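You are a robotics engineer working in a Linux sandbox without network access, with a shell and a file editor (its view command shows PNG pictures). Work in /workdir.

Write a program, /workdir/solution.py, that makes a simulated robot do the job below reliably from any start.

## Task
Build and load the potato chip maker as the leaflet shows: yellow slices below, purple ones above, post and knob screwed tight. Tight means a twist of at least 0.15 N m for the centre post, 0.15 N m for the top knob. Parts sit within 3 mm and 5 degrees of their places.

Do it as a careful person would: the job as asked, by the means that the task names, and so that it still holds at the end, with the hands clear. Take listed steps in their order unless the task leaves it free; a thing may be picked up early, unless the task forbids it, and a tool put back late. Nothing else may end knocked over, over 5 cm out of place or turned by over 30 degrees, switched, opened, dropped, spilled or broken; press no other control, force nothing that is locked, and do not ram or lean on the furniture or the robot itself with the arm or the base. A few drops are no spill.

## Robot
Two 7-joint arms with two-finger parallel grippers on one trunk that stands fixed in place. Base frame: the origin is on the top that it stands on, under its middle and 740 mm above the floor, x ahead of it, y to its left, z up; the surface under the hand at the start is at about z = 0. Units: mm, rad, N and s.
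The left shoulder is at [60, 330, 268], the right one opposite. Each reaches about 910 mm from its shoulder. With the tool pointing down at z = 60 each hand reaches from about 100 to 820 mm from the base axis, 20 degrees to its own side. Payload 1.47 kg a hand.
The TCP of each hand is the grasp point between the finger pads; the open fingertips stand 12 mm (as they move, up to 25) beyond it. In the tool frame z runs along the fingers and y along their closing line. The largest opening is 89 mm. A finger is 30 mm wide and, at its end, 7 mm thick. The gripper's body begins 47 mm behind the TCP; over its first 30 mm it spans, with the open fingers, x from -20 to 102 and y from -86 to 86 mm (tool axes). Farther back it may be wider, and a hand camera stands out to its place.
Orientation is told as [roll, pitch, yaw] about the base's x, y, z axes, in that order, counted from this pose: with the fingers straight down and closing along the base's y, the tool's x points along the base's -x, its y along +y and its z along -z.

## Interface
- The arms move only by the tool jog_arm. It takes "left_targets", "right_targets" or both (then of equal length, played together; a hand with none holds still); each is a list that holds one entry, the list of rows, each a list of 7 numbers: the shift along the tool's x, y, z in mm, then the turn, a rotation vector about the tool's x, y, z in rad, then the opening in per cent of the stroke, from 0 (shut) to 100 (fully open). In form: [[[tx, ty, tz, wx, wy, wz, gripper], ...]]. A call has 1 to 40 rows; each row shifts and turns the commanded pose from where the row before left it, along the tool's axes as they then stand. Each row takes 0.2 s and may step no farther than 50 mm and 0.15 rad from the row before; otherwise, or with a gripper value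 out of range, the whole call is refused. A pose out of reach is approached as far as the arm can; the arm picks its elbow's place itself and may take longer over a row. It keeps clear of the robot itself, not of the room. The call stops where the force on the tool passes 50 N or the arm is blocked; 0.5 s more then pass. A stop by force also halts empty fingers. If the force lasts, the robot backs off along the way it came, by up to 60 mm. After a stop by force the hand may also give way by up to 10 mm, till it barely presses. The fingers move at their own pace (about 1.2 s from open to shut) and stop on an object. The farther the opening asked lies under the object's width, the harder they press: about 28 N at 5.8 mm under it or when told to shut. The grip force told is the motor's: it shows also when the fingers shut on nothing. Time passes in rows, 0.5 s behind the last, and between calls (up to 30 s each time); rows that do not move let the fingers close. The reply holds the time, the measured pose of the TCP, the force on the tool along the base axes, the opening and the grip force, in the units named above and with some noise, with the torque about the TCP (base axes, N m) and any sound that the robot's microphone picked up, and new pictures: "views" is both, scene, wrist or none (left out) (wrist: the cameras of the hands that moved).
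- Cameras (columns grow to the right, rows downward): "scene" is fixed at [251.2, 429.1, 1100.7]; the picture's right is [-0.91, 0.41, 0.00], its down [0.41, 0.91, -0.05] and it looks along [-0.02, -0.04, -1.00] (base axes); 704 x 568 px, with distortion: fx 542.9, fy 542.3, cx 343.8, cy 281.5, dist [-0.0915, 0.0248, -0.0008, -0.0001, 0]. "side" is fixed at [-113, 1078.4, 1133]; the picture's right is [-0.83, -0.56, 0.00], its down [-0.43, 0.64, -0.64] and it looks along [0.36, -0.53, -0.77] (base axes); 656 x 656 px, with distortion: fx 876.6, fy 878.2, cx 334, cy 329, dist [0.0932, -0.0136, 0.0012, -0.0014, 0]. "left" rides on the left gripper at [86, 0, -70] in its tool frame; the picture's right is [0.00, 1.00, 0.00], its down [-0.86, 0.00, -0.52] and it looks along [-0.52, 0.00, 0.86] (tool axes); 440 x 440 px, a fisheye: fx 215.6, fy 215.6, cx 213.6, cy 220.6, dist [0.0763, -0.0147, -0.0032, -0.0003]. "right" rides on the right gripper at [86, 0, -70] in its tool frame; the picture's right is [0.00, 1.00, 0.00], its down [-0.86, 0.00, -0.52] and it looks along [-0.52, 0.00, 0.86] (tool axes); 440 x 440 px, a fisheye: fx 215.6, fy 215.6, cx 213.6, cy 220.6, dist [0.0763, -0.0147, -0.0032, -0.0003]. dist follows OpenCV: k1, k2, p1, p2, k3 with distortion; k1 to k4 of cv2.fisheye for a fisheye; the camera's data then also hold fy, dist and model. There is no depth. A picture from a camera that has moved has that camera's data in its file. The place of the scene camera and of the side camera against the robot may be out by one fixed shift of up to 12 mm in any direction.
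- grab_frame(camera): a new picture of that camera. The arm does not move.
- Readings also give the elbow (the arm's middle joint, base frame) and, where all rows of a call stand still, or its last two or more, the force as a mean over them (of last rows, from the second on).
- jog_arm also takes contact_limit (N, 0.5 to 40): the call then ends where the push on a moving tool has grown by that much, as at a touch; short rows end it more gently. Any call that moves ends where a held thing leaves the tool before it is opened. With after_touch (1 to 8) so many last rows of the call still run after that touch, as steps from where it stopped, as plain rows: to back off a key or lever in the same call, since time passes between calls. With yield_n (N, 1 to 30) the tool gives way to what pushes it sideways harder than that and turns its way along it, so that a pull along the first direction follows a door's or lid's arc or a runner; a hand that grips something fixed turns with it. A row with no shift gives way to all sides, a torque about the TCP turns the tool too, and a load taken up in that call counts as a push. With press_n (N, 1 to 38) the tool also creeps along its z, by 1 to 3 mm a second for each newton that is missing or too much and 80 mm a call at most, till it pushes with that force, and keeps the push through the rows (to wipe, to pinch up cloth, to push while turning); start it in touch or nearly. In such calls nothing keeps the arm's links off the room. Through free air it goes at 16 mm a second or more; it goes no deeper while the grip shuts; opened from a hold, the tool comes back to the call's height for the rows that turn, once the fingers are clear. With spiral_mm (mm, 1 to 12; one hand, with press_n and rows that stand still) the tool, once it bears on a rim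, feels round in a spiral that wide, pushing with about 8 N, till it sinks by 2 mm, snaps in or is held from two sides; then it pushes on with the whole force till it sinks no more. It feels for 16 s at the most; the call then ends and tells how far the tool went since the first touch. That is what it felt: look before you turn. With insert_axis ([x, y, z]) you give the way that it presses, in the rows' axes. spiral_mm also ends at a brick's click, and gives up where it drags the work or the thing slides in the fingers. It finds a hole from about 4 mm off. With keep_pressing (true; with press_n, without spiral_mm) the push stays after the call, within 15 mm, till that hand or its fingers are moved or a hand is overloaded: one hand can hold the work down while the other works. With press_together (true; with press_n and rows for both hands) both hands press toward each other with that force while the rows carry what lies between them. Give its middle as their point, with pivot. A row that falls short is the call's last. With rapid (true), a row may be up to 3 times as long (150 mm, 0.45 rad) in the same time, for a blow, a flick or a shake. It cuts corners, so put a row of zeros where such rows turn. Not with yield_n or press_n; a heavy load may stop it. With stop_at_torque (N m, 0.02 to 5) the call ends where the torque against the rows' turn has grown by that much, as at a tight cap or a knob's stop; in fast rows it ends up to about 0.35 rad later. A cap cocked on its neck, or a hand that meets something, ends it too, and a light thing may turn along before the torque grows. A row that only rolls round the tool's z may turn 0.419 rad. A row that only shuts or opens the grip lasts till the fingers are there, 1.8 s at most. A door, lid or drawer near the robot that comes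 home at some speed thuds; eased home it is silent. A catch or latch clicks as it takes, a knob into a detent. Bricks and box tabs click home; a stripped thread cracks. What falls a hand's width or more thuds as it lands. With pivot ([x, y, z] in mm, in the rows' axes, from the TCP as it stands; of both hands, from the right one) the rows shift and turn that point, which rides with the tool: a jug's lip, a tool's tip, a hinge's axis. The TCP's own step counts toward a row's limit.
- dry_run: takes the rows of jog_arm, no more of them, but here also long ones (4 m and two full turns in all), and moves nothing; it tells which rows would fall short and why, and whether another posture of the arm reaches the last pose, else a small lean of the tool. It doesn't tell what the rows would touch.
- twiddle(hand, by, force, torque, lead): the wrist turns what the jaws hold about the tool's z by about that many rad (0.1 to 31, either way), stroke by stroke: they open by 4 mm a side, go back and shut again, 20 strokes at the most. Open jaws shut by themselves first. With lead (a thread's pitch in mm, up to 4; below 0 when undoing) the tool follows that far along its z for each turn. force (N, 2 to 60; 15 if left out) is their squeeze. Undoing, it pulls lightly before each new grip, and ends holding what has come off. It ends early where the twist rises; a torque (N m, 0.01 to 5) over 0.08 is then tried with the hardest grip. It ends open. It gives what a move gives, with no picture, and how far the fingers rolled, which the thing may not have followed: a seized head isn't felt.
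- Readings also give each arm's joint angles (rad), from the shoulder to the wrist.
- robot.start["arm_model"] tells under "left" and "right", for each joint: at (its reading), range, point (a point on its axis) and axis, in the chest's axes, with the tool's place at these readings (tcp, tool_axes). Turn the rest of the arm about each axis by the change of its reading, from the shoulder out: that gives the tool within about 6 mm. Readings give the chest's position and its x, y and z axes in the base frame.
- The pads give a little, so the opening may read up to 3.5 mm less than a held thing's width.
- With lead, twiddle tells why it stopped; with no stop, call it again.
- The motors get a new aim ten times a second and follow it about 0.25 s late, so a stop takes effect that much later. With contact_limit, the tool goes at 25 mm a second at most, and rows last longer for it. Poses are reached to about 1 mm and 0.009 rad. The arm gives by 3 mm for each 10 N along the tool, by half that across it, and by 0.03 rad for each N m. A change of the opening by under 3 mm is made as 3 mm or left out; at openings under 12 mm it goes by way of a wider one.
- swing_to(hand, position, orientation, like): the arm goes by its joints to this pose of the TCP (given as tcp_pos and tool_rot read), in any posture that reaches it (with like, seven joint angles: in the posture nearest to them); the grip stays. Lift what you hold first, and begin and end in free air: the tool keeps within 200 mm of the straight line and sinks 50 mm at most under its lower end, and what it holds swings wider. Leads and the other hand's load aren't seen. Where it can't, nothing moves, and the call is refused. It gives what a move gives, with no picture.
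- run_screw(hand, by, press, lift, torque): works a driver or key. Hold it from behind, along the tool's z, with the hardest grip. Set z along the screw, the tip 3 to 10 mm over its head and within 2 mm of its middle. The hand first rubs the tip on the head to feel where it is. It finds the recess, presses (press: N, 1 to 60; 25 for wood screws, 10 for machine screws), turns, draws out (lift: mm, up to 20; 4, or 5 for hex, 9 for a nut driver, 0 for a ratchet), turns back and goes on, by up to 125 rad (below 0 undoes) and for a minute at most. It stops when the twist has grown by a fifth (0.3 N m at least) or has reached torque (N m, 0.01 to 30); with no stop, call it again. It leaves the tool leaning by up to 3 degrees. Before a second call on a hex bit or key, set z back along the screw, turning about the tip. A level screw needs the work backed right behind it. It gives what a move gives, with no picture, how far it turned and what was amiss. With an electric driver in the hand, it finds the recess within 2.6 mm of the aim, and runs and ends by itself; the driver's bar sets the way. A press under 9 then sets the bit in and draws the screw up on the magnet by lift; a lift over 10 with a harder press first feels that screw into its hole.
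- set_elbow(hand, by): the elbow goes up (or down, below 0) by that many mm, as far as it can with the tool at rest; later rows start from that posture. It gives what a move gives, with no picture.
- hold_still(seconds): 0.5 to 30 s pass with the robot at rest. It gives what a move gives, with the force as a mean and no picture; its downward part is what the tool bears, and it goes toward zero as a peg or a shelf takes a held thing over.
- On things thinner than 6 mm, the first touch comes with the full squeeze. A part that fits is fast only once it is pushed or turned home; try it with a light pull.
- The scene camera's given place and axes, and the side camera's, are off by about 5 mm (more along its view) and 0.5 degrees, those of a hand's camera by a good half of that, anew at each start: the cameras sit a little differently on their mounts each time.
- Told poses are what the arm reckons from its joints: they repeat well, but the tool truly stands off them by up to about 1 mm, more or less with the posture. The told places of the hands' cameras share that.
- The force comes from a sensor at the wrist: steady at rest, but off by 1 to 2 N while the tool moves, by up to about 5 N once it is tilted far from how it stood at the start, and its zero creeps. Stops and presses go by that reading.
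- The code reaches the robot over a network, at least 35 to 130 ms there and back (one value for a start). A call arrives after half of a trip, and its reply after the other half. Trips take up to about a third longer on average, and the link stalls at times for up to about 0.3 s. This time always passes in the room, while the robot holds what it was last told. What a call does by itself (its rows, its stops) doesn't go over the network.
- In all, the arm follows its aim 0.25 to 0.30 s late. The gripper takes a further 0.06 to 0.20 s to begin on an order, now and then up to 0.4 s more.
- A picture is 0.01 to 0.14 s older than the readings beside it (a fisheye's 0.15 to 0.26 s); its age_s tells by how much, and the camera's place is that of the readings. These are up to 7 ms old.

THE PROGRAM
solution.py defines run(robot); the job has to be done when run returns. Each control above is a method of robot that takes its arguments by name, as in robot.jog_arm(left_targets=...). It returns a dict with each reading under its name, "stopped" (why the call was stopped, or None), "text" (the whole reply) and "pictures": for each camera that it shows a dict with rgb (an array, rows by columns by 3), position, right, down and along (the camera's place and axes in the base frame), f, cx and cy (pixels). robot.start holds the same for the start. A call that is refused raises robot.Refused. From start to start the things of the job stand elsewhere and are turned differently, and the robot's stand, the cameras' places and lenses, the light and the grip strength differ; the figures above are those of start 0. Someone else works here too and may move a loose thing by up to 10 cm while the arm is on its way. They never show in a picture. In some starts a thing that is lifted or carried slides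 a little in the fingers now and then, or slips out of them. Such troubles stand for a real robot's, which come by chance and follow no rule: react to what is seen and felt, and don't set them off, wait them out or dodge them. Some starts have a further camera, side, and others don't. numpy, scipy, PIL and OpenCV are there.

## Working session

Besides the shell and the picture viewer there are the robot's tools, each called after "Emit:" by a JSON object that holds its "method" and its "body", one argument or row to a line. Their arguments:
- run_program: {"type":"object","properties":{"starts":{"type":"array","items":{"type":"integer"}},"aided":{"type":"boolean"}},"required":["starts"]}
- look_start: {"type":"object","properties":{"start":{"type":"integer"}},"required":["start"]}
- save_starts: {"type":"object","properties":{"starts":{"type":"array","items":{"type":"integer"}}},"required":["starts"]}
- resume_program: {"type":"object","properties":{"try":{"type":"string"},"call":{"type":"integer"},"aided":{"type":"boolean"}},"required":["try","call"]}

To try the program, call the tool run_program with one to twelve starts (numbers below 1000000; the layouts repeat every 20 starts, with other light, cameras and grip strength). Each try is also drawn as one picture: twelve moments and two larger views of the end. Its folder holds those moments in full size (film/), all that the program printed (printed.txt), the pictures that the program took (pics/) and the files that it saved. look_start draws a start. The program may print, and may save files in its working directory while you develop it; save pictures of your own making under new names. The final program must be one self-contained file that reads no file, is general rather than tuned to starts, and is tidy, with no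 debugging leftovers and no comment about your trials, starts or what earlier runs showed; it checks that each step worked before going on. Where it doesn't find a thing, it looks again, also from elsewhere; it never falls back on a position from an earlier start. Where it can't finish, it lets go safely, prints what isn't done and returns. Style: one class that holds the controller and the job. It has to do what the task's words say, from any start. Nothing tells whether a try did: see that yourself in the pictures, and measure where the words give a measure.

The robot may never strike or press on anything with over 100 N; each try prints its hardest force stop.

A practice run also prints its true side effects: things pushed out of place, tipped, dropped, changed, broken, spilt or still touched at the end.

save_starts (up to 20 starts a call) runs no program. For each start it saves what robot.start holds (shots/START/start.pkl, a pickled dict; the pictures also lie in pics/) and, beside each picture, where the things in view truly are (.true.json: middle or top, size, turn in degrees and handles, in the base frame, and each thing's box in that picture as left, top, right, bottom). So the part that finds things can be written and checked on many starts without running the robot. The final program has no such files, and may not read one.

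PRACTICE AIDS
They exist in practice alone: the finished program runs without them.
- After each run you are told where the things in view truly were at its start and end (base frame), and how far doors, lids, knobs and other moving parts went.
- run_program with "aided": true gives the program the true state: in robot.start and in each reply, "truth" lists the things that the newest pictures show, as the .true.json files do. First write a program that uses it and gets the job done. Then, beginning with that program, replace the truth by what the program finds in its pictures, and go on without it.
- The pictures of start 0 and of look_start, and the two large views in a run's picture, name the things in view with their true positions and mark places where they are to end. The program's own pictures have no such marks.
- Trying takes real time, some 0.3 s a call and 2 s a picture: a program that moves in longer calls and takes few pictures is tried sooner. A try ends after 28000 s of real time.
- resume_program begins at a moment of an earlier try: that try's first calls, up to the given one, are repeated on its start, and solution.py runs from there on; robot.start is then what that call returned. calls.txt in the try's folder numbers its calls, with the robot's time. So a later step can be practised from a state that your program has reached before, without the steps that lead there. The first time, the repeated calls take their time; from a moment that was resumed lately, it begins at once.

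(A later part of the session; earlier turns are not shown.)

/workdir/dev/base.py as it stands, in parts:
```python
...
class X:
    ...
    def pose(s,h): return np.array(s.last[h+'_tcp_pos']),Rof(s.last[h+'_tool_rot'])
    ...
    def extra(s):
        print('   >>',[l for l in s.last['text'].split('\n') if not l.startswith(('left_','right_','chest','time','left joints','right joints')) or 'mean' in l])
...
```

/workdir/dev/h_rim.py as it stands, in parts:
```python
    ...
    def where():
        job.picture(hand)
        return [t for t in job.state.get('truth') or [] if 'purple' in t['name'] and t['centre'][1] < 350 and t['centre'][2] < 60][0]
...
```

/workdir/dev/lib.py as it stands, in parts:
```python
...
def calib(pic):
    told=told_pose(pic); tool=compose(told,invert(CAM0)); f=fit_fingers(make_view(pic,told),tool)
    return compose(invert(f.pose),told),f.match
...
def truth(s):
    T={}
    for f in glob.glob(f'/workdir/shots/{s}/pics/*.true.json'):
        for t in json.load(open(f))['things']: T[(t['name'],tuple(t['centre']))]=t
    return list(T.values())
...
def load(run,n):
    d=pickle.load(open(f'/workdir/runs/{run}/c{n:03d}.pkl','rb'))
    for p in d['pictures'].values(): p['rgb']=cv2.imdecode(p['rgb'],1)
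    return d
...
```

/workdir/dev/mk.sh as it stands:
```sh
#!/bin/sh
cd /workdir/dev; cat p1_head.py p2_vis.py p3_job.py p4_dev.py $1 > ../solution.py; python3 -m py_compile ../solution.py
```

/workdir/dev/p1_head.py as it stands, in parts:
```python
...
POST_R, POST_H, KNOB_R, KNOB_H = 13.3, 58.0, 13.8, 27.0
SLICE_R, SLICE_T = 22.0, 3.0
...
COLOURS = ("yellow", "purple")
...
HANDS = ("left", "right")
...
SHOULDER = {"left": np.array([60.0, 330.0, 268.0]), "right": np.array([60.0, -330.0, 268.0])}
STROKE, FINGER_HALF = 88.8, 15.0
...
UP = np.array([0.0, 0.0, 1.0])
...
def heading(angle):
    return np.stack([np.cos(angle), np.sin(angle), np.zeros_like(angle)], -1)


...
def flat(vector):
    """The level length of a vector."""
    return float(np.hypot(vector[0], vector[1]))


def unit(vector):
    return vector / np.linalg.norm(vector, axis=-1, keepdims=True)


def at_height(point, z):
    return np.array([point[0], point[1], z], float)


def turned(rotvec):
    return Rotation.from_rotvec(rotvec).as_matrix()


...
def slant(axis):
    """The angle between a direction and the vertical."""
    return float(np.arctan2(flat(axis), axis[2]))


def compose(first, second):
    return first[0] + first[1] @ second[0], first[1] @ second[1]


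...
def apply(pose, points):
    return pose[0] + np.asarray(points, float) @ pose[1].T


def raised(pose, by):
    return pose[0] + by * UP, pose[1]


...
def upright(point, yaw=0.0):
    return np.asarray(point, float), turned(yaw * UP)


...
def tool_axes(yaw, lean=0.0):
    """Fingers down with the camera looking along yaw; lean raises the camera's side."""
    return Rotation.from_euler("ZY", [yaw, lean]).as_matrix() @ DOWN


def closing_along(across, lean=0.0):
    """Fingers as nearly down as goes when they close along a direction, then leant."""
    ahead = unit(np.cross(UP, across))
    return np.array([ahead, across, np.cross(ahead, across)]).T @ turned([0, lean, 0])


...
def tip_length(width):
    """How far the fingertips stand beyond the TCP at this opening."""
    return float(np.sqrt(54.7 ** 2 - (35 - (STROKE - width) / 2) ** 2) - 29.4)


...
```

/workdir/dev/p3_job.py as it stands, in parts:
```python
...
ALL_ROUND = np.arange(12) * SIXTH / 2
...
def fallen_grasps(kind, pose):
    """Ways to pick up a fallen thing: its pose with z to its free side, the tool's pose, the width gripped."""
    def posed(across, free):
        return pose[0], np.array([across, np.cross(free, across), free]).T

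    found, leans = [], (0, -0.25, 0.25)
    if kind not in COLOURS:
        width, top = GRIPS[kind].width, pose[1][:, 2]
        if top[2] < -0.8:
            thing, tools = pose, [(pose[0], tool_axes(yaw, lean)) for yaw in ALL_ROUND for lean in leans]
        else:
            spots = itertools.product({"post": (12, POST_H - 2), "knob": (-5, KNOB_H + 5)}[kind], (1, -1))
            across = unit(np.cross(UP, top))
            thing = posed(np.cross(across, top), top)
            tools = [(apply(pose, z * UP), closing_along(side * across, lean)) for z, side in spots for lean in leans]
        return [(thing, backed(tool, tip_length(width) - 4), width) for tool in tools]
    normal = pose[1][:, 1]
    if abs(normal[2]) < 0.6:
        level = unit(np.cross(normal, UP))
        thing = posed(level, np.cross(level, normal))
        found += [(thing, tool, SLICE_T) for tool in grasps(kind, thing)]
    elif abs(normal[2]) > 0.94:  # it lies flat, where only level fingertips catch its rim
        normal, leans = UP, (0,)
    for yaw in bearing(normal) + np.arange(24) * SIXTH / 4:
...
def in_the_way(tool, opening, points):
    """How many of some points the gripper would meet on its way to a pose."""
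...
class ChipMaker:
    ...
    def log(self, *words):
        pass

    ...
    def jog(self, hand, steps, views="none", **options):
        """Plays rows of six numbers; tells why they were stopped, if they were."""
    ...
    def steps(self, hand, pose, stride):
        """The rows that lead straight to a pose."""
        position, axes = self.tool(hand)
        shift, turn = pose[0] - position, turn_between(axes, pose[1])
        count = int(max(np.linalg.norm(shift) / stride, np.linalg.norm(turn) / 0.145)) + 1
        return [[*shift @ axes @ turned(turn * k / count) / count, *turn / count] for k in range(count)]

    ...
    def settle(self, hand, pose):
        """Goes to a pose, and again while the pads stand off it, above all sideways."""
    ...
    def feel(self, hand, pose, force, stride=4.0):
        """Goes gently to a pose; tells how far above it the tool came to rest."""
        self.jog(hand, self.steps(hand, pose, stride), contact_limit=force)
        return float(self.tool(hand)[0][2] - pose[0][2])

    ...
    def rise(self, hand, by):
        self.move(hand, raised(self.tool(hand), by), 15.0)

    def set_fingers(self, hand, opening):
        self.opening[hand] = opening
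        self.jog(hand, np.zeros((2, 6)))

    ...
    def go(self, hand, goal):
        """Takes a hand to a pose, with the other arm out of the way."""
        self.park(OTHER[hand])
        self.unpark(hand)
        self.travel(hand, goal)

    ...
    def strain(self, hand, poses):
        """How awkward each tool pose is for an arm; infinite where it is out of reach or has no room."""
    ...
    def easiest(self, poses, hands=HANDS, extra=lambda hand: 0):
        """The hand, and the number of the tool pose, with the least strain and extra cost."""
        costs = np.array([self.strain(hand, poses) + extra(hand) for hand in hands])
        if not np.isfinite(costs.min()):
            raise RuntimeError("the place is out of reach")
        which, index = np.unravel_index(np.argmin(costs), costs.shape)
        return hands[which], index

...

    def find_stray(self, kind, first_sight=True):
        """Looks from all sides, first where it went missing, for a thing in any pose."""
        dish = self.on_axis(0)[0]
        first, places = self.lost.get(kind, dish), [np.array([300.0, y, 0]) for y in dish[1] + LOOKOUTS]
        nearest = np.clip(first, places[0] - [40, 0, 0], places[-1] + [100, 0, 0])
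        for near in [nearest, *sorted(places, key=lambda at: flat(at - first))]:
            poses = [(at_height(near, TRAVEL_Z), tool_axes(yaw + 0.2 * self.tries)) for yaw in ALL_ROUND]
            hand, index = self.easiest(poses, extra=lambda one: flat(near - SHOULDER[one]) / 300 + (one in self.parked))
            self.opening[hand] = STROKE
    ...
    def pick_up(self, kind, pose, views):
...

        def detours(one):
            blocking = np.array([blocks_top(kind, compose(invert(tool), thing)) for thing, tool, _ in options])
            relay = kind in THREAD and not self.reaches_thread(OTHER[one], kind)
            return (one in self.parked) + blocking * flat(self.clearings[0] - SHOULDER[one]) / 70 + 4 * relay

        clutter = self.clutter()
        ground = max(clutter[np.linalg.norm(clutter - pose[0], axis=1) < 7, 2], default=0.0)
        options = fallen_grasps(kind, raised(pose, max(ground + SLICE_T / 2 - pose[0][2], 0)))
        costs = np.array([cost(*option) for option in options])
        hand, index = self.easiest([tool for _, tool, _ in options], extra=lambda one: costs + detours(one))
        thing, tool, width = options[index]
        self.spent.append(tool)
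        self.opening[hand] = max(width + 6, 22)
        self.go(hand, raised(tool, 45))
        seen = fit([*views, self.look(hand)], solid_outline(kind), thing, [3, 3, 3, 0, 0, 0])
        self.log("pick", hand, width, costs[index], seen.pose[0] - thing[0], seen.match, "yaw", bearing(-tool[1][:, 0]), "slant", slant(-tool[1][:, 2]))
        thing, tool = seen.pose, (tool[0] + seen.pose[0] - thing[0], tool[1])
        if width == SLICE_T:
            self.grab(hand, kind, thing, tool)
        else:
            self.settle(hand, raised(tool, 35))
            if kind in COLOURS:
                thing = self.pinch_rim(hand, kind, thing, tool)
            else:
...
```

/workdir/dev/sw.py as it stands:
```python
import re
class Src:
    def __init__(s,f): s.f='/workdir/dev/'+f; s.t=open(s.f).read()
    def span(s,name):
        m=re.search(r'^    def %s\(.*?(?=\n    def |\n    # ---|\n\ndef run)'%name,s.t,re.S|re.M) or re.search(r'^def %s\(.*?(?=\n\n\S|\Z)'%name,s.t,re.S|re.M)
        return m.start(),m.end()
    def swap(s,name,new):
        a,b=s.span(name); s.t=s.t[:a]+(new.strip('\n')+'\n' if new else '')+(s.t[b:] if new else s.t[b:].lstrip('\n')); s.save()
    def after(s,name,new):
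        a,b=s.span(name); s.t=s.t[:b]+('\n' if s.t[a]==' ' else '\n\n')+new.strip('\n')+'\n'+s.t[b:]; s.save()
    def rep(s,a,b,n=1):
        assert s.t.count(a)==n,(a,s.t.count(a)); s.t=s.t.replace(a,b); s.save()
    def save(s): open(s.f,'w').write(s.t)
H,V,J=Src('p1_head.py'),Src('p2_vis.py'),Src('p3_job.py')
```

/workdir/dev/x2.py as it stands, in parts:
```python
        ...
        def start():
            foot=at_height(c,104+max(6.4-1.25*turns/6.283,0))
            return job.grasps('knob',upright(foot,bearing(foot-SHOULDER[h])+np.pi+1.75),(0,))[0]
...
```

View /workdir/v/a714.png

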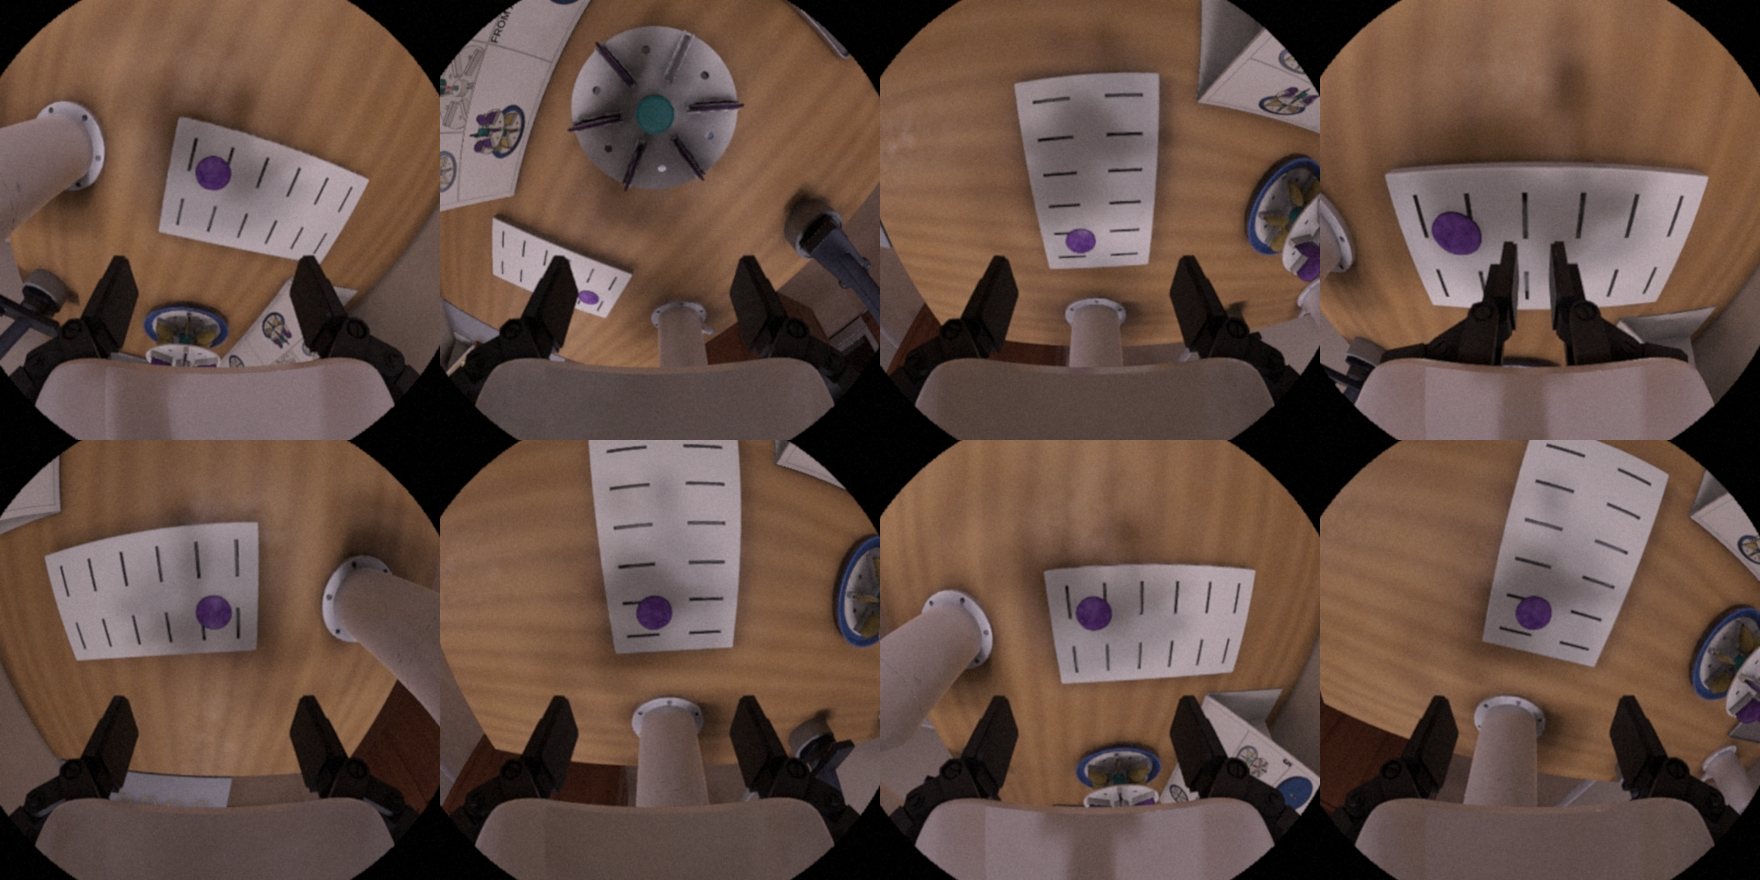

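```bash
cd /workdir/dev; cat > e70.py <<'EOF'
from sw import *
J.after('find_stray','''
    def slide_clear(self, colour, middle):
        """Slides a lying slice under a leaning fingertip to where the fingers can point straight down at it."""
        def ground(way):
            return max(clutter[np.linalg.norm((clutter - middle - way)[:, :2], axis=1) < 15, 2], default=0.0)

        def level(way):
            spots = [*np.linspace(0 * way, way, 12), *(way + 20 * heading(ALL_ROUND))]
            return 150 < (middle + way)[0] < 450 and np.ptp([ground(spot) for spot in spots]) < 1

        clutter, corner = self.clutter(), np.array([FINGER_HALF - 3, 0, 0])
        ways = [way for length in (40, 70, 100, 150, 200) for way in length * heading(ALL_ROUND) if level(way)]
        ends = [(middle + way + 20 * UP, tool_axes(np.pi)) for way in ways]
        hand, index = self.easiest(ends, extra=lambda _: [flat(way) / 100 for way in ways])
        way, tools = ways[index], []
        for yaw, lean in itertools.product(ALL_ROUND, (-0.45, -0.3, -0.15, 0.15, 0.3, 0.45)):
            tools.append(compose((middle, tool_axes(yaw, lean)), upright(np.sign(lean) * corner - tip_length(0) * UP)))
        blocked = [any(in_the_way((tool[0] + part * way + 2 * UP, tool[1]), 0, clutter) for part in (0, 0.5, 1))
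                   for tool in tools]
        arrival = self.strain(hand, [(position + way, axes) for position, axes in tools])
        tool = tools[self.easiest(tools, (hand,), lambda _: np.where(blocked, np.inf, arrival))[1]]
        self.opening[hand] = 0.0
        self.go(hand, raised(tool, 30))
        self.settle(hand, raised(tool, 12))
        left = self.feel(hand, raised(tool, -6), 2, 1.0)
        self.log("slide", middle, way, slant(-tool[1][:, 2]), left, self.state[hand + "_contact_force"])
        here = self.tool(hand)
        self.jog(hand, self.steps(hand, (here[0] + way, here[1]), 5.0), press_n=2)
        self.log("slid", self.tool(hand)[0] - here[0], self.state[hand + "_contact_force"])
        self.lost[colour] = middle + way
        self.rise(hand, 30)
''')
J.rep('''        hand, index = self.easiest([tool for _, tool, _ in options], extra=lambda one: costs + detours(one))
''','''        try:
            hand, index = self.easiest([tool for _, tool, _ in options], extra=lambda one: costs + detours(one))
        except RuntimeError:
            if kind in COLOURS and abs(pose[1][2, 1]) > 0.8:
                self.slide_clear(kind, pose[0])
            raise
''')
J.rep('''        costs = np.array([self.strain(hand, poses) + extra(hand) for hand in hands])
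''','''        costs = np.array([self.strain(hand, poses) + extra(hand) if poses else np.inf for hand in hands])
''')
J.rep('''            spots = itertools.product({"post": (12, POST_H - 2), "knob": (-5, KNOB_H + 5)}[kind], (1, -1))
            across = unit(np.cross(UP, top))
            thing = posed(np.cross(across, top), top)
            tools = [(apply(pose, z * UP), closing_along(side * across, lean)) for z, side in spots for lean in leans]
''','''            across, ends = unit(np.cross(UP, top)), {"post": (12, POST_H - 2), "knob": (-5, KNOB_H + 5)}[kind]
            thing = posed(np.cross(across, top), top)
            tools = [(apply(pose, end * UP), closing_along(side * turned(roll * top) @ across, lean))
                     for end, side, roll, lean in itertools.product(ends, (1, -1), leans, leans)]
''')
EOF
python3 e70.py
cat > _r714.py <<'EOF'

def dev_hook(job):
    job.known['dish']=upright([328,2,0]); job.known['rack']=upright([346,344,0],np.radians(-85)); job.rings=[np.radians(-20),np.radians(-21)]
    job.filled=[set(range(6)),{0,1,2,3,4}]; job.gaps={'post':0,'knob':0}; job.lost['purple']=np.array([240,374,80.]); job.parked={'left','right'}
    job.clearings=[np.array([386,-322,3.]),np.array([236,-413,3.])]; job.mount=MOUNT
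    plan=job.plan(); job.plan=lambda:plan[-1:]
EOF
cat > _m.py <<'EOF'
import sys
exec(open('/workdir/dev/lib.py').read())
run=sys.argv[1]; M={}
for h in HANDS:
    f=sorted(glob.glob(f'/workdir/runs/{run}/pics/*_{h}.png'))[0]; p=json.load(open(f[:-3]+'json')); p['rgb']=cv2.imread(f)[...,::-1]
    m,q=calib(p); M[h]=m; print('#',f,q)
print('MOUNT={'+','.join(f'"{h}":(np.array({m[0].tolist()}),np.array({m[1].tolist()}))' for h,m in M.items())+'}')
EOF
python3 _m.py 067_start714 >> _r714.py; tail -3 _r714.py | cut -c1-200; ./mk.sh _r714.py
```

```text
# /workdir/runs/067_start714/pics/000_left.png 0.9886363636363636
# /workdir/runs/067_start714/pics/000_right.png 1.0
MOUNT={"left":(np.array([84.41586552927419, -0.1280285286506455, -70.47923843208713]),np.array([[-0.000270072233019947, -0.8557146519320037, -0.5174479312258177], [0.9999985132631733, -0.0011123674665
```

Emit:
{"method": "resume_program", "body": {
  "try": "067_start714",
  "call": 764,
  "aided": true
}}

```text
start 714: the program ran to its end; ended at 1394 s after 105 calls; force stops 0; side effects: none; picture: runs/068_start714/film.png
truly, at the start (base frame, mm): drip dish middle [328.0, 3.0, 21.0], turned -93.0 degrees; slotted ring middle [236.0, -413.0, 13.0], turned -90.0 degrees; yellow potato slice middle [240.0, 294.0, 28.0], turned -85.0 degrees; yellow potato slice middle [284.0, 298.0, 28.0], turned -85.0 degrees; yellow potato slice middle [328.0, 302.0, 28.0], turned -85.0 degrees; yellow potato slice middle [372.0, 306.0, 28.0], turned -85.0 degrees; yellow potato slice middle [416.0, 310.0, 28.0], turned -85.0 degrees; yellow potato slice middle [459.0, 314.0, 28.0], turned -85.0 degrees; slotted ring middle [386.0, -322.0, 13.0], turned -90.0 degrees; purple potato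 slice middle [233.0, 374.0, 28.0], turned -85.0 degrees; purple potato slice middle [277.0, 378.0, 28.0], turned -85.0 degrees; purple potato slice middle [321.0, 382.0, 28.0], turned -85.0 degrees; purple potato slice middle [364.0, 386.0, 28.0], turned -85.0 degrees; purple potato slice middle [408.0, 390.0, 28.0], turned -85.0 degrees; purple potato slice middle [452.0, 394.0, 28.0], turned -85.0 degrees; centre post middle [401.0, -452.0, 49.0], turned 90.0 degrees
truly, at the end (base frame, mm): drip dish middle [328.0, 2.0, 21.0], turned -93.0 degrees; slotted ring middle [328.0, 2.0, 19.0], turned -20.0 degrees; yellow potato slice middle [337.0, -47.0, 35.0], turned -80.0 degrees; yellow potato slice middle [373.0, -17.0, 35.0], turned -21.0 degrees; yellow potato slice middle [366.0, 34.0, 35.0], turned 40.0 degrees; yellow potato slice middle [280.0, 20.0, 35.0], turned -20.0 degrees; yellow potato slice middle [289.0, -31.0, 35.0], turned 40.0 degrees; yellow potato slice middle [320.0, 53.0, 35.0], turned -80.0 degrees; slotted ring middle [328.0, 1.0, 95.0], turned -21.0 degrees; purple potato slice middle [336.0, -47.0, 111.0], turned 99.0 degrees; purple potato slice middle [375.0, -17.0, 111.0], turned 159.0 degrees; purple potato slice middle [290.0, -31.0, 111.0], turned 39.0 degrees; purple potato slice middle [367.0, 34.0, 111.0], turned -141.0 degrees; purple potato slice middle [283.0, 19.0, 111.0], turned 160.0 degrees; purple potato slice middle [320.0, 51.0, 111.0], turned 100.0 degrees; centre post middle [328.0, 2.0, 72.0], turned 175.0 degrees
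Setback: the place is out of reach.
Setback: the place is out of reach.
```

```bash
cd /workdir; cut -c1-260 runs/068_start714/log.txt
```

```text
[0 0] STEP load 1
[4 1230.0] see ring 1 [328.1   1.1  86.1] -20.3 1.0 0.74
[4 1230.0] leans [0.009, 0.009, -0.004, -0.031, 0.004, None]
[11 1242.7] confirm rack [347.2 342.5   1. ] -84.7 1.0 1.0
[11 1242.7] stock -p----------
[14 1247.8] confirm rack [345.6 342.5   0.4] -84.7 0.71 0.85
[14 1247.8] slice purple [1.5 0.  0. ] 1.0 0.21
[21 1261.3] stray purple [260. 374.   0.] [(array([263.3, 358.8,  17.3]), 3, 1.0, np.float32(0.95))]
[21 1261.3] SETBACK the place is out of reach
[21 1261.3] STEP load 1
[23 1266.9] see ring 1 [328.    2.1  85.9] -20.5 1.0 0.77
[23 1266.9] leans [-0.026, -0.009, 0.0, 0.004, 0.022, None]
[25 1270.0] confirm rack [346.9 342.9   1.1] -84.8 1.0 1.0
[25 1270.0] stock -p----------
[28 1274.9] confirm rack [345.7 342.6   0.3] -84.8 0.71 0.84
[28 1274.9] slice purple [1.4 0.1 0. ] 1.0 0.18
[35 1288.6] stray purple [263.33 358.83   0.  ] [(array([263.4, 358.9,  17.7]), 4, 1.0, np.float32(0.95))]
[41 1300.4]   jog_arm {'stopped': "stopped in row 13 (left hand): the force on the tool changed by as much as was asked"}
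[41 1300.4] slide [263.35 358.93  17.68] [40.  0.  0.] 0.15 8.71 [-1.1, -0.9, 0.1]
[42 1302.8] slid [40.4  0.3 -0.7] [-3.1, -0.6, 5.4]
[43 1304.0] SETBACK the place is out of reach
[44 1305.4] STEP load 1
[47 1309.3] see ring 1 [328.4   2.2  85.9] -20.4 1.0 0.74
[47 1309.3] leans [-0.026, -0.004, -0.004, -0.013, 0.022, None]
[49 1312.4] confirm rack [346.9 342.7   1.1] -84.8 1.0 1.0
[49 1312.4] stock ------------
[55 1322.8] stray purple [303.35 358.93   0.  ] [(array([289.7, 359.2,  17.3]), 3, 1.0, np.float32(0.96))]
[58 1328.8] pick left 44.0 4.4 [-0.07  0.13 -3.22] 0.98 yaw 3.14 slant 0.0
[64 1337.0]   jog_arm {'stopped': "stopped in row 12 (left hand): the force on the tool changed by as much as was asked"}
[64 1337.0] pick down 3.86 [ 0.05 -0.7   1.14] [-1.0, -0.7, -0.6]
[66 1339.0] pinch 43.3 43.2 0.9 [-0.9, -0.2, 0.3] 17.79
[68 1341.0] pinched 8.0 0.03 0.73 [-0.11 -0.61  0.08] [-0.85  0.16  8.3 ]
[68 1341.0] width 43.2 0.3 [-1.4, -0.6, -0.4]
[70 1343.0] in hand purple [-0.6  0.   0.2] [ 0.2  0.9 -0. ] 0.77 0.96
[73 1347.4] in hand purple [-0.3  0.   0.1] [0.1 0.8 0. ] 0.76 0.95
[83 1361.9] meet -0.8 [-0.18  0.47  0.4 ] [-0.141, -0.515, 0.009, 2.419, 0.803, 1.431, 1.239] [0.808, -0.023, 0.066, 2.03, 0.853, 0.661, 0.318] 
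[84 1363.5] width 2.4 24.4 [-0.1, 0.2, 0.6]
[92 1375.0] see ring 1 [328.5   1.4  86. ] -20.6 1.0 0.68
[97 1381.0] slice down 5 -0.09 slid [0.   0.   0.75] [-0.1 -0.4  0.1] [0.1, 0.2, 0.6]
[102 1387.7] see ring 1 [328.2   1.   86. ] -20.6 1.0 0.75
[102 1387.7] leans [0.013, 0.013, -0.004, -0.031, 0.013, 0.0]
[102 1387.7] STEP put_back
[102 1387.7] STEP park left
[102 1387.7] STEP park right
cpu 10
```

```bash
cd /workdir/dev; cat > e71.py <<'EOF'
from sw import *
J.rep('''        options = fallen_grasps(kind, raised(pose, max(ground + SLICE_T / 2 - pose[0][2], 0)))
''','''        pose = raised(pose, max(ground + SLICE_T / 2 - pose[0][2], 0))
        options = fallen_grasps(kind, pose)
''')
J.rep('''part * way + 2 * UP''','''part * way + 3 * UP''')
J.rep('''        left = self.feel(hand, raised(tool, -6), 2, 1.0)
        self.log("slide", middle, way, slant(-tool[1][:, 2]), left, self.state[hand + "_contact_force"])
        here = self.tool(hand)
        self.jog(hand, self.steps(hand, (here[0] + way, here[1]), 5.0), press_n=2)
''','''        if self.feel(hand, raised(tool, -6), 2, 1.0) > 14:
            raise RuntimeError("the fingers met something on their way to the slice")
        here = self.tool(hand)
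        self.log("slide", middle, way, slant(-tool[1][:, 2]), here[0] - tool[0], self.state[hand + "_contact_force"])
        self.jog(hand, [[0] * 6] * 4 + self.steps(hand, (here[0] + way, here[1]), 5.0), press_n=2)
''')
EOF
python3 e71.py
cat > _h5.py <<'EOF'

def dev_hook(job):
    # takes the slices nearest to the shoulder first and drops them there, to exercise the recovery
    rng=np.random.default_rng(int(job.robot.start['right_tcp_pos'][2]*10)+SEED)
    orig=job.travel; count=Counter()
    def travel(hand,goal):
        h=job.held
        if h and h.hand==hand and h.kind=='yellow' and not count[len(job.filled[0])] and job.tool(hand)[0][2]<130 and job.opening[hand]==0 and h.pose[1][2,2]<-.6 and not job.tries and len(job.filled[0])>=4:
            count[len(job.filled[0])]+=1
            s=job.tool(hand); z=rng.uniform(75,130)
            to=(at_height(s[0]+[rng.uniform(-5,25)-25*(len(job.filled[0])==4),rng.uniform(-15,15),0],z),s[1]@turned(rng.uniform(-.4,.4)*UP))
            st=job.steps(hand,to,8.); d=np.array(st[-1])
            rows=[[*map(float,x),0.] for x in st]+[[*map(float,d*.5),(h.width+12)/.888]]*3
            job.log('DROP',h.kind,to[0]); job.state=job.robot.jog_arm(**{hand+'_targets':[rows[-40:]]})
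            job.set_fingers(hand,0.)
        orig(hand,goal)
    job.travel=travel
    of=job.find_stray
    def find_stray(kind,**k):
        p,v=of(kind,**k)
        T=[t for t in job.state.get('truth') or [] if kind in t['name']]
        if T: t=min(T,key=lambda t:np.linalg.norm(t['centre']-p[0])); job.log('stray truth',t['centre'],t['tilt'],t['yaw'],t['foot_top_z'])
        return p,v
    job.find_stray=find_stray
    plan=job.plan(); job.plan=lambda:plan[:4]
SEED=1
EOF
./mk.sh _h5.py; python3 - <<'EOF'
exec(open('/workdir/dev/lib.py').read())
for s in range(20):
    T=truth(s); Y=[t['centre'] for t in T if 'yellow' in t['name']]; K=[t['centre'] for t in T if 'knob' in t['name']]
    print(s, round(min(flat(np.array(c)-SHOULDER['left']) for c in Y)), K and round(flat(np.array(K[0])-SHOULDER['right'])), end=' | ')
EOF
```

```text
0 292 [] | 1 351 [] | 2 177 [] | 3 317 [] | 4 167 [] | 5 214 [] | 6 284 [] | 7 197 [] | 8 185 [] | 9 229 [] | 10 302 [] | 11 165 [] | 12 294 [] | 13 175 [] | 14 184 [] | 15 333 [] | 16 226 [] | 17 235 [] | 18 184 [] | 19 278 [] | 
```

Emit:
{"method": "run_program", "body": {
  "starts": [11,13,14,18,31,34],
  "aided": true
}}

```text
start 11: the program ran to its end; ended at 437 s after 292 calls; force stops 0; side effects: none; picture: runs/069_start11/film.png
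truly, at the start (base frame, mm): drip dish middle [340.0, 137.0, 21.0], turned 78.0 degrees; slotted ring middle [234.0, -412.0, 13.0], turned -87.0 degrees; yellow potato slice middle [225.0, 325.0, 28.0], turned -88.0 degrees; yellow potato slice middle [269.0, 326.0, 28.0], turned -88.0 degrees; yellow potato slice middle [313.0, 328.0, 28.0], turned -88.0 degrees; yellow potato slice middle [357.0, 329.0, 28.0], turned -88.0 degrees; yellow potato slice middle [401.0, 331.0, 28.0], turned -88.0 degrees; yellow potato slice middle [445.0, 332.0, 28.0], turned -88.0 degrees; slotted ring middle [380.0, -316.0, 13.0], turned -87.0 degrees; purple potato slice middle [223.0, 405.0, 28.0], turned -88.0 degrees; purple potato slice middle [267.0, 406.0, 28.0], turned -88.0 degrees; purple potato slice middle [311.0, 408.0, 28.0], turned -88.0 degrees; purple potato slice middle [355.0, 409.0, 28.0], turned -88.0 degrees; purple potato slice middle [399.0, 411.0, 28.0], turned -88.0 degrees; purple potato slice middle [443.0, 412.0, 28.0], turned -88.0 degrees; centre post middle [401.0, -445.0, 49.0], turned 93.0 degrees
truly, at the end (base frame, mm): drip dish middle [340.0, 137.0, 21.0], turned 78.0 degrees; slotted ring middle [341.0, 138.0, 19.0], turned -5.0 degrees; yellow potato slice middle [393.0, 134.0, 35.0], turned -5.0 degrees; yellow potato slice middle [363.0, 92.0, 35.0], turned 116.0 degrees; yellow potato slice middle [369.0, 179.0, 35.0], turned 55.0 degrees; yellow potato slice middle [313.0, 98.0, 35.0], turned -125.0 degrees; yellow potato slice middle [320.0, 183.0, 35.0], turned -65.0 degrees; yellow potato slice middle [292.0, 142.0, 35.0], turned -4.0 degrees; slotted ring middle [380.0, -316.0, 13.0], turned -87.0 degrees; purple potato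 slice middle [223.0, 405.0, 28.0], turned -88.0 degrees; purple potato slice middle [267.0, 406.0, 28.0], turned -88.0 degrees; purple potato slice middle [311.0, 408.0, 28.0], turned -88.0 degrees; purple potato slice middle [355.0, 409.0, 28.0], turned -88.0 degrees; purple potato slice middle [399.0, 411.0, 28.0], turned -88.0 degrees; purple potato slice middle [443.0, 412.0, 28.0], turned -88.0 degrees; centre post middle [401.0, -445.0, 49.0], turned 93.0 degrees
Setback: the yellow slice slipped out of the fingers.
Setback: the yellow slice slipped out of the fingers.

start 13: the program ran to its end; ended at 534 s after 344 calls; force stops 0; side effects: none; picture: runs/069_start13/film.png
truly, at the start (base frame, mm): drip dish middle [332.0, 117.0, 21.0], turned -17.0 degrees; slotted ring middle [226.0, -305.0, 13.0], turned -91.0 degrees; yellow potato slice middle [230.0, 372.0, 28.0], turned -75.0 degrees; yellow potato slice middle [273.0, 384.0, 28.0], turned -75.0 degrees; yellow potato slice middle [315.0, 395.0, 28.0], turned -75.0 degrees; yellow potato slice middle [358.0, 406.0, 28.0], turned -75.0 degrees; yellow potato slice middle [400.0, 418.0, 28.0], turned -75.0 degrees; yellow potato slice middle [443.0, 429.0, 28.0], turned -75.0 degrees; slotted ring middle [378.0, -218.0, 13.0], turned -91.0 degrees; purple potato slice middle [210.0, 450.0, 28.0], turned -75.0 degrees; purple potato slice middle [252.0, 461.0, 28.0], turned -75.0 degrees; purple potato slice middle [295.0, 472.0, 28.0], turned -75.0 degrees; purple potato slice middle [337.0, 484.0, 28.0], turned -75.0 degrees; purple potato slice middle [380.0, 495.0, 28.0], turned -75.0 degrees; purple potato slice middle [422.0, 506.0, 28.0], turned -75.0 degrees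; centre post middle [390.0, -348.0, 49.0], turned 89.0 degrees
truly, at the end (base frame, mm): drip dish middle [332.0, 117.0, 21.0], turned -17.0 degrees; slotted ring middle [333.0, 117.0, 19.0], turned -67.0 degrees; yellow potato slice middle [353.0, 71.0, 35.0], turned -64.0 degrees; yellow potato slice middle [382.0, 111.0, 35.0], turned 172.0 degrees; yellow potato slice middle [304.0, 78.0, 35.0], turned -128.0 degrees; yellow potato slice middle [363.0, 156.0, 35.0], turned 52.0 degrees; yellow potato slice middle [314.0, 163.0, 35.0], turned -67.0 degrees; yellow potato slice middle [284.0, 123.0, 35.0], turned -8.0 degrees; slotted ring middle [378.0, -218.0, 13.0], turned -91.0 degrees; purple potato slice middle [210.0, 450.0, 28.0], turned -75.0 degrees; purple potato slice middle [252.0, 461.0, 28.0], turned -75.0 degrees; purple potato slice middle [295.0, 472.0, 28.0], turned -75.0 degrees; purple potato slice middle [337.0, 484.0, 28.0], turned -75.0 degrees; purple potato slice middle [380.0, 495.0, 28.0], turned -75.0 degrees; purple potato slice middle [422.0, 507.0, 28.0], turned -75.0 degrees; centre post middle [390.0, -348.0, 49.0], turned 89.0 degrees
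Setback: the yellow slice slipped out of the fingers.
Setback: the yellow slice slipped out of the fingers.
Setback: the place is out of reach.
Setback: the fingers missed the slice's rim.

start 14: the program ran to its end; ended at 398 s after 265 calls; force stops 0; side effects: none; picture: runs/069_start14/film.png
truly, at the start (base frame, mm): drip dish middle [328.0, 3.0, 21.0], turned -93.0 degrees; slotted ring middle [236.0, -413.0, 13.0], turned -90.0 degrees; yellow potato slice middle [240.0, 294.0, 28.0], turned -85.0 degrees; yellow potato slice middle [284.0, 298.0, 28.0], turned -85.0 degrees; yellow potato slice middle [328.0, 302.0, 28.0], turned -85.0 degrees; yellow potato slice middle [372.0, 306.0, 28.0], turned -85.0 degrees; yellow potato slice middle [416.0, 310.0, 28.0], turned -85.0 degrees; yellow potato slice middle [459.0, 314.0, 28.0], turned -85.0 degrees; slotted ring middle [386.0, -322.0, 13.0], turned -90.0 degrees; purple potato slice middle [233.0, 374.0, 28.0], turned -85.0 degrees; purple potato slice middle [277.0, 378.0, 28.0], turned -85.0 degrees; purple potato slice middle [321.0, 382.0, 28.0], turned -85.0 degrees; purple potato slice middle [364.0, 386.0, 28.0], turned -85.0 degrees; purple potato slice middle [408.0, 390.0, 28.0], turned -85.0 degrees; purple potato slice middle [452.0, 394.0, 28.0], turned -85.0 degrees; centre post middle [401.0, -452.0, 49.0], turned 90.0 degrees
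truly, at the end (base frame, mm): drip dish middle [328.0, 3.0, 21.0], turned -93.0 degrees; slotted ring middle [328.0, 4.0, 19.0], turned -20.0 degrees; yellow potato slice middle [337.0, -46.0, 35.0], turned -81.0 degrees; yellow potato slice middle [376.0, -14.0, 35.0], turned 160.0 degrees; yellow potato slice middle [291.0, -28.0, 35.0], turned -140.0 degrees; yellow potato slice middle [366.0, 35.0, 35.0], turned 40.0 degrees; yellow potato slice middle [281.0, 22.0, 35.0], turned -21.0 degrees; yellow potato slice middle [320.0, 54.0, 35.0], turned -81.0 degrees; slotted ring middle [386.0, -322.0, 13.0], turned -90.0 degrees; purple potato slice middle [233.0, 374.0, 28.0], turned -85.0 degrees; purple potato slice middle [277.0, 378.0, 28.0], turned -85.0 degrees; purple potato slice middle [320.0, 382.0, 28.0], turned -85.0 degrees; purple potato slice middle [364.0, 386.0, 28.0], turned -85.0 degrees; purple potato slice middle [408.0, 390.0, 28.0], turned -85.0 degrees; purple potato slice middle [452.0, 394.0, 28.0], turned -85.0 degrees; centre post middle [401.0, -452.0, 49.0], turned 90.0 degrees
Setback: the yellow slice slipped out of the fingers.
Setback: the slice did not go into its slot.
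Setback: the slice did not go into its slot.
Setback: the slice did not go into its slot.

start 18: the program ran to its end; ended at 376 s after 249 calls; force stops 0; side effects: none; picture: runs/069_start18/film.png
truly, at the start (base frame, mm): drip dish middle [343.0, 99.0, 21.0], turned 169.0 degrees; slotted ring middle [255.0, -406.0, 13.0], turned -92.0 degrees; yellow potato slice middle [244.0, 330.0, 28.0], turned -86.0 degrees; yellow potato slice middle [288.0, 333.0, 28.0], turned -86.0 degrees; yellow potato slice middle [332.0, 337.0, 28.0], turned -86.0 degrees; yellow potato slice middle [376.0, 340.0, 28.0], turned -86.0 degrees; yellow potato slice middle [419.0, 343.0, 28.0], turned -86.0 degrees; yellow potato slice middle [463.0, 347.0, 28.0], turned -86.0 degrees; slotted ring middle [407.0, -321.0, 13.0], turned -92.0 degrees; purple potato slice middle [238.0, 410.0, 28.0], turned -86.0 degrees; purple potato slice middle [282.0, 413.0, 28.0], turned -86.0 degrees; purple potato slice middle [326.0, 416.0, 28.0], turned -86.0 degrees; purple potato slice middle [370.0, 420.0, 28.0], turned -86.0 degrees; purple potato slice middle [413.0, 423.0, 28.0], turned -86.0 degrees; purple potato slice middle [457.0, 426.0, 28.0], turned -86.0 degrees; centre post middle [418.0, -451.0, 49.0], turned 88.0 degrees
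truly, at the end (base frame, mm): drip dish middle [343.0, 99.0, 21.0], turned 169.0 degrees; slotted ring middle [342.0, 99.0, 19.0], turned -9.0 degrees; yellow potato slice middle [391.0, 92.0, 35.0], turned 170.0 degrees; yellow potato slice middle [360.0, 51.0, 35.0], turned -69.0 degrees; yellow potato slice middle [373.0, 137.0, 35.0], turned 50.0 degrees; yellow potato slice middle [311.0, 61.0, 35.0], turned -130.0 degrees; yellow potato slice middle [292.0, 108.0, 35.0], turned -9.0 degrees; yellow potato slice middle [324.0, 146.0, 35.0], turned -70.0 degrees; slotted ring middle [407.0, -321.0, 13.0], turned -92.0 degrees; purple potato slice middle [238.0, 410.0, 28.0], turned -86.0 degrees; purple potato slice middle [282.0, 413.0, 28.0], turned -86.0 degrees; purple potato slice middle [326.0, 416.0, 28.0], turned -86.0 degrees; purple potato slice middle [370.0, 420.0, 28.0], turned -86.0 degrees; purple potato slice middle [414.0, 423.0, 28.0], turned -86.0 degrees; purple potato slice middle [457.0, 426.0, 28.0], turned -86.0 degrees; centre post middle [418.0, -451.0, 49.0], turned 88.0 degrees
Setback: the yellow slice slipped out of the fingers.

start 31: the program ran to its end; ended at 450 s after 285 calls; force stops 0; side effects: none; picture: runs/069_start31/film.png
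truly, at the start (base frame, mm): drip dish middle [340.0, 137.0, 21.0], turned 78.0 degrees; slotted ring middle [234.0, -412.0, 13.0], turned -87.0 degrees; yellow potato slice middle [225.0, 325.0, 28.0], turned -88.0 degrees; yellow potato slice middle [269.0, 326.0, 28.0], turned -88.0 degrees; yellow potato slice middle [313.0, 328.0, 28.0], turned -88.0 degrees; yellow potato slice middle [357.0, 329.0, 28.0], turned -88.0 degrees; yellow potato slice middle [401.0, 331.0, 28.0], turned -88.0 degrees; yellow potato slice middle [445.0, 332.0, 28.0], turned -88.0 degrees; slotted ring middle [380.0, -316.0, 13.0], turned -87.0 degrees; purple potato slice middle [223.0, 405.0, 28.0], turned -88.0 degrees; purple potato slice middle [267.0, 406.0, 28.0], turned -88.0 degrees; purple potato slice middle [311.0, 408.0, 28.0], turned -88.0 degrees; purple potato slice middle [355.0, 409.0, 28.0], turned -88.0 degrees; purple potato slice middle [399.0, 411.0, 28.0], turned -88.0 degrees; purple potato slice middle [443.0, 412.0, 28.0], turned -88.0 degrees; centre post middle [401.0, -445.0, 49.0], turned 93.0 degrees
truly, at the end (base frame, mm): drip dish middle [340.0, 137.0, 21.0], turned 78.0 degrees; slotted ring middle [341.0, 137.0, 19.0], turned -4.0 degrees; yellow potato slice middle [224.0, 325.0, 28.0], turned -89.0 degrees; yellow potato slice middle [248.0, 336.0, 19.0], turned -112.0 degrees; yellow potato slice middle [368.0, 177.0, 35.0], turned 55.0 degrees; yellow potato slice middle [314.0, 97.0, 35.0], turned -124.0 degrees; yellow potato slice middle [319.0, 182.0, 35.0], turned -64.0 degrees; yellow potato slice middle [291.0, 141.0, 35.0], turned -4.0 degrees; slotted ring middle [380.0, -316.0, 13.0], turned -87.0 degrees; purple potato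 slice middle [223.0, 405.0, 28.0], turned -88.0 degrees; purple potato slice middle [267.0, 406.0, 28.0], turned -88.0 degrees; purple potato slice middle [311.0, 408.0, 28.0], turned -88.0 degrees; purple potato slice middle [355.0, 409.0, 28.0], turned -88.0 degrees; purple potato slice middle [399.0, 411.0, 28.0], turned -88.0 degrees; purple potato slice middle [443.0, 412.0, 28.0], turned -88.0 degrees; centre post middle [401.0, -445.0, 49.0], turned 93.0 degrees
Setback: the yellow slice slipped out of the fingers.
Setback: the fingers missed the slice's rim.
Setback: it found no way there; nothing moved.
Setback: the fingers met something on their way round the yellow slice.
Setback: the fingers met something on their way round the yellow slice.
Setback: the fingers met something on their way round the yellow slice.
Setback: the fingers met something on their way round the yellow slice.
Setback: the fingers met something on their way round the yellow slice.
Setback: the fingers met something on their way round the yellow slice.
Not done: loading the yellow slices.

start 34: the program ran to its end; ended at 388 s after 266 calls; force stops 0; side effects: none; picture: runs/069_start34/film.png
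truly, at the start (base frame, mm): drip dish middle [328.0, 3.0, 21.0], turned -93.0 degrees; slotted ring middle [236.0, -413.0, 13.0], turned -90.0 degrees; yellow potato slice middle [240.0, 294.0, 28.0], turned -85.0 degrees; yellow potato slice middle [284.0, 298.0, 28.0], turned -85.0 degrees; yellow potato slice middle [328.0, 302.0, 28.0], turned -85.0 degrees; yellow potato slice middle [372.0, 306.0, 28.0], turned -85.0 degrees; yellow potato slice middle [416.0, 310.0, 28.0], turned -85.0 degrees; yellow potato slice middle [459.0, 314.0, 28.0], turned -85.0 degrees; slotted ring middle [385.0, -322.0, 13.0], turned -90.0 degrees; purple potato slice middle [233.0, 374.0, 28.0], turned -85.0 degrees; purple potato slice middle [277.0, 378.0, 28.0], turned -85.0 degrees; purple potato slice middle [321.0, 382.0, 28.0], turned -85.0 degrees; purple potato slice middle [365.0, 386.0, 28.0], turned -85.0 degrees; purple potato slice middle [408.0, 390.0, 28.0], turned -85.0 degrees; purple potato slice middle [452.0, 394.0, 28.0], turned -85.0 degrees; centre post middle [401.0, -452.0, 49.0], turned 90.0 degrees
truly, at the end (base frame, mm): drip dish middle [328.0, 3.0, 21.0], turned -93.0 degrees; slotted ring middle [329.0, 4.0, 19.0], turned -20.0 degrees; yellow potato slice middle [337.0, -44.0, 35.0], turned 100.0 degrees; yellow potato slice middle [375.0, -13.0, 35.0], turned 160.0 degrees; yellow potato slice middle [293.0, -28.0, 35.0], turned -140.0 degrees; yellow potato slice middle [366.0, 35.0, 35.0], turned 40.0 degrees; yellow potato slice middle [320.0, 54.0, 35.0], turned -80.0 degrees; yellow potato slice middle [282.0, 21.0, 35.0], turned -21.0 degrees; slotted ring middle [385.0, -322.0, 13.0], turned -90.0 degrees; purple potato slice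 middle [233.0, 374.0, 28.0], turned -85.0 degrees; purple potato slice middle [277.0, 378.0, 28.0], turned -85.0 degrees; purple potato slice middle [320.0, 382.0, 28.0], turned -85.0 degrees; purple potato slice middle [364.0, 386.0, 28.0], turned -85.0 degrees; purple potato slice middle [408.0, 390.0, 28.0], turned -85.0 degrees; purple potato slice middle [452.0, 394.0, 28.0], turned -85.0 degrees; centre post middle [401.0, -452.0, 49.0], turned 90.0 degrees
Setback: the yellow slice slipped out of the fingers.
Setback: the yellow slice slipped out of the fingers.
```

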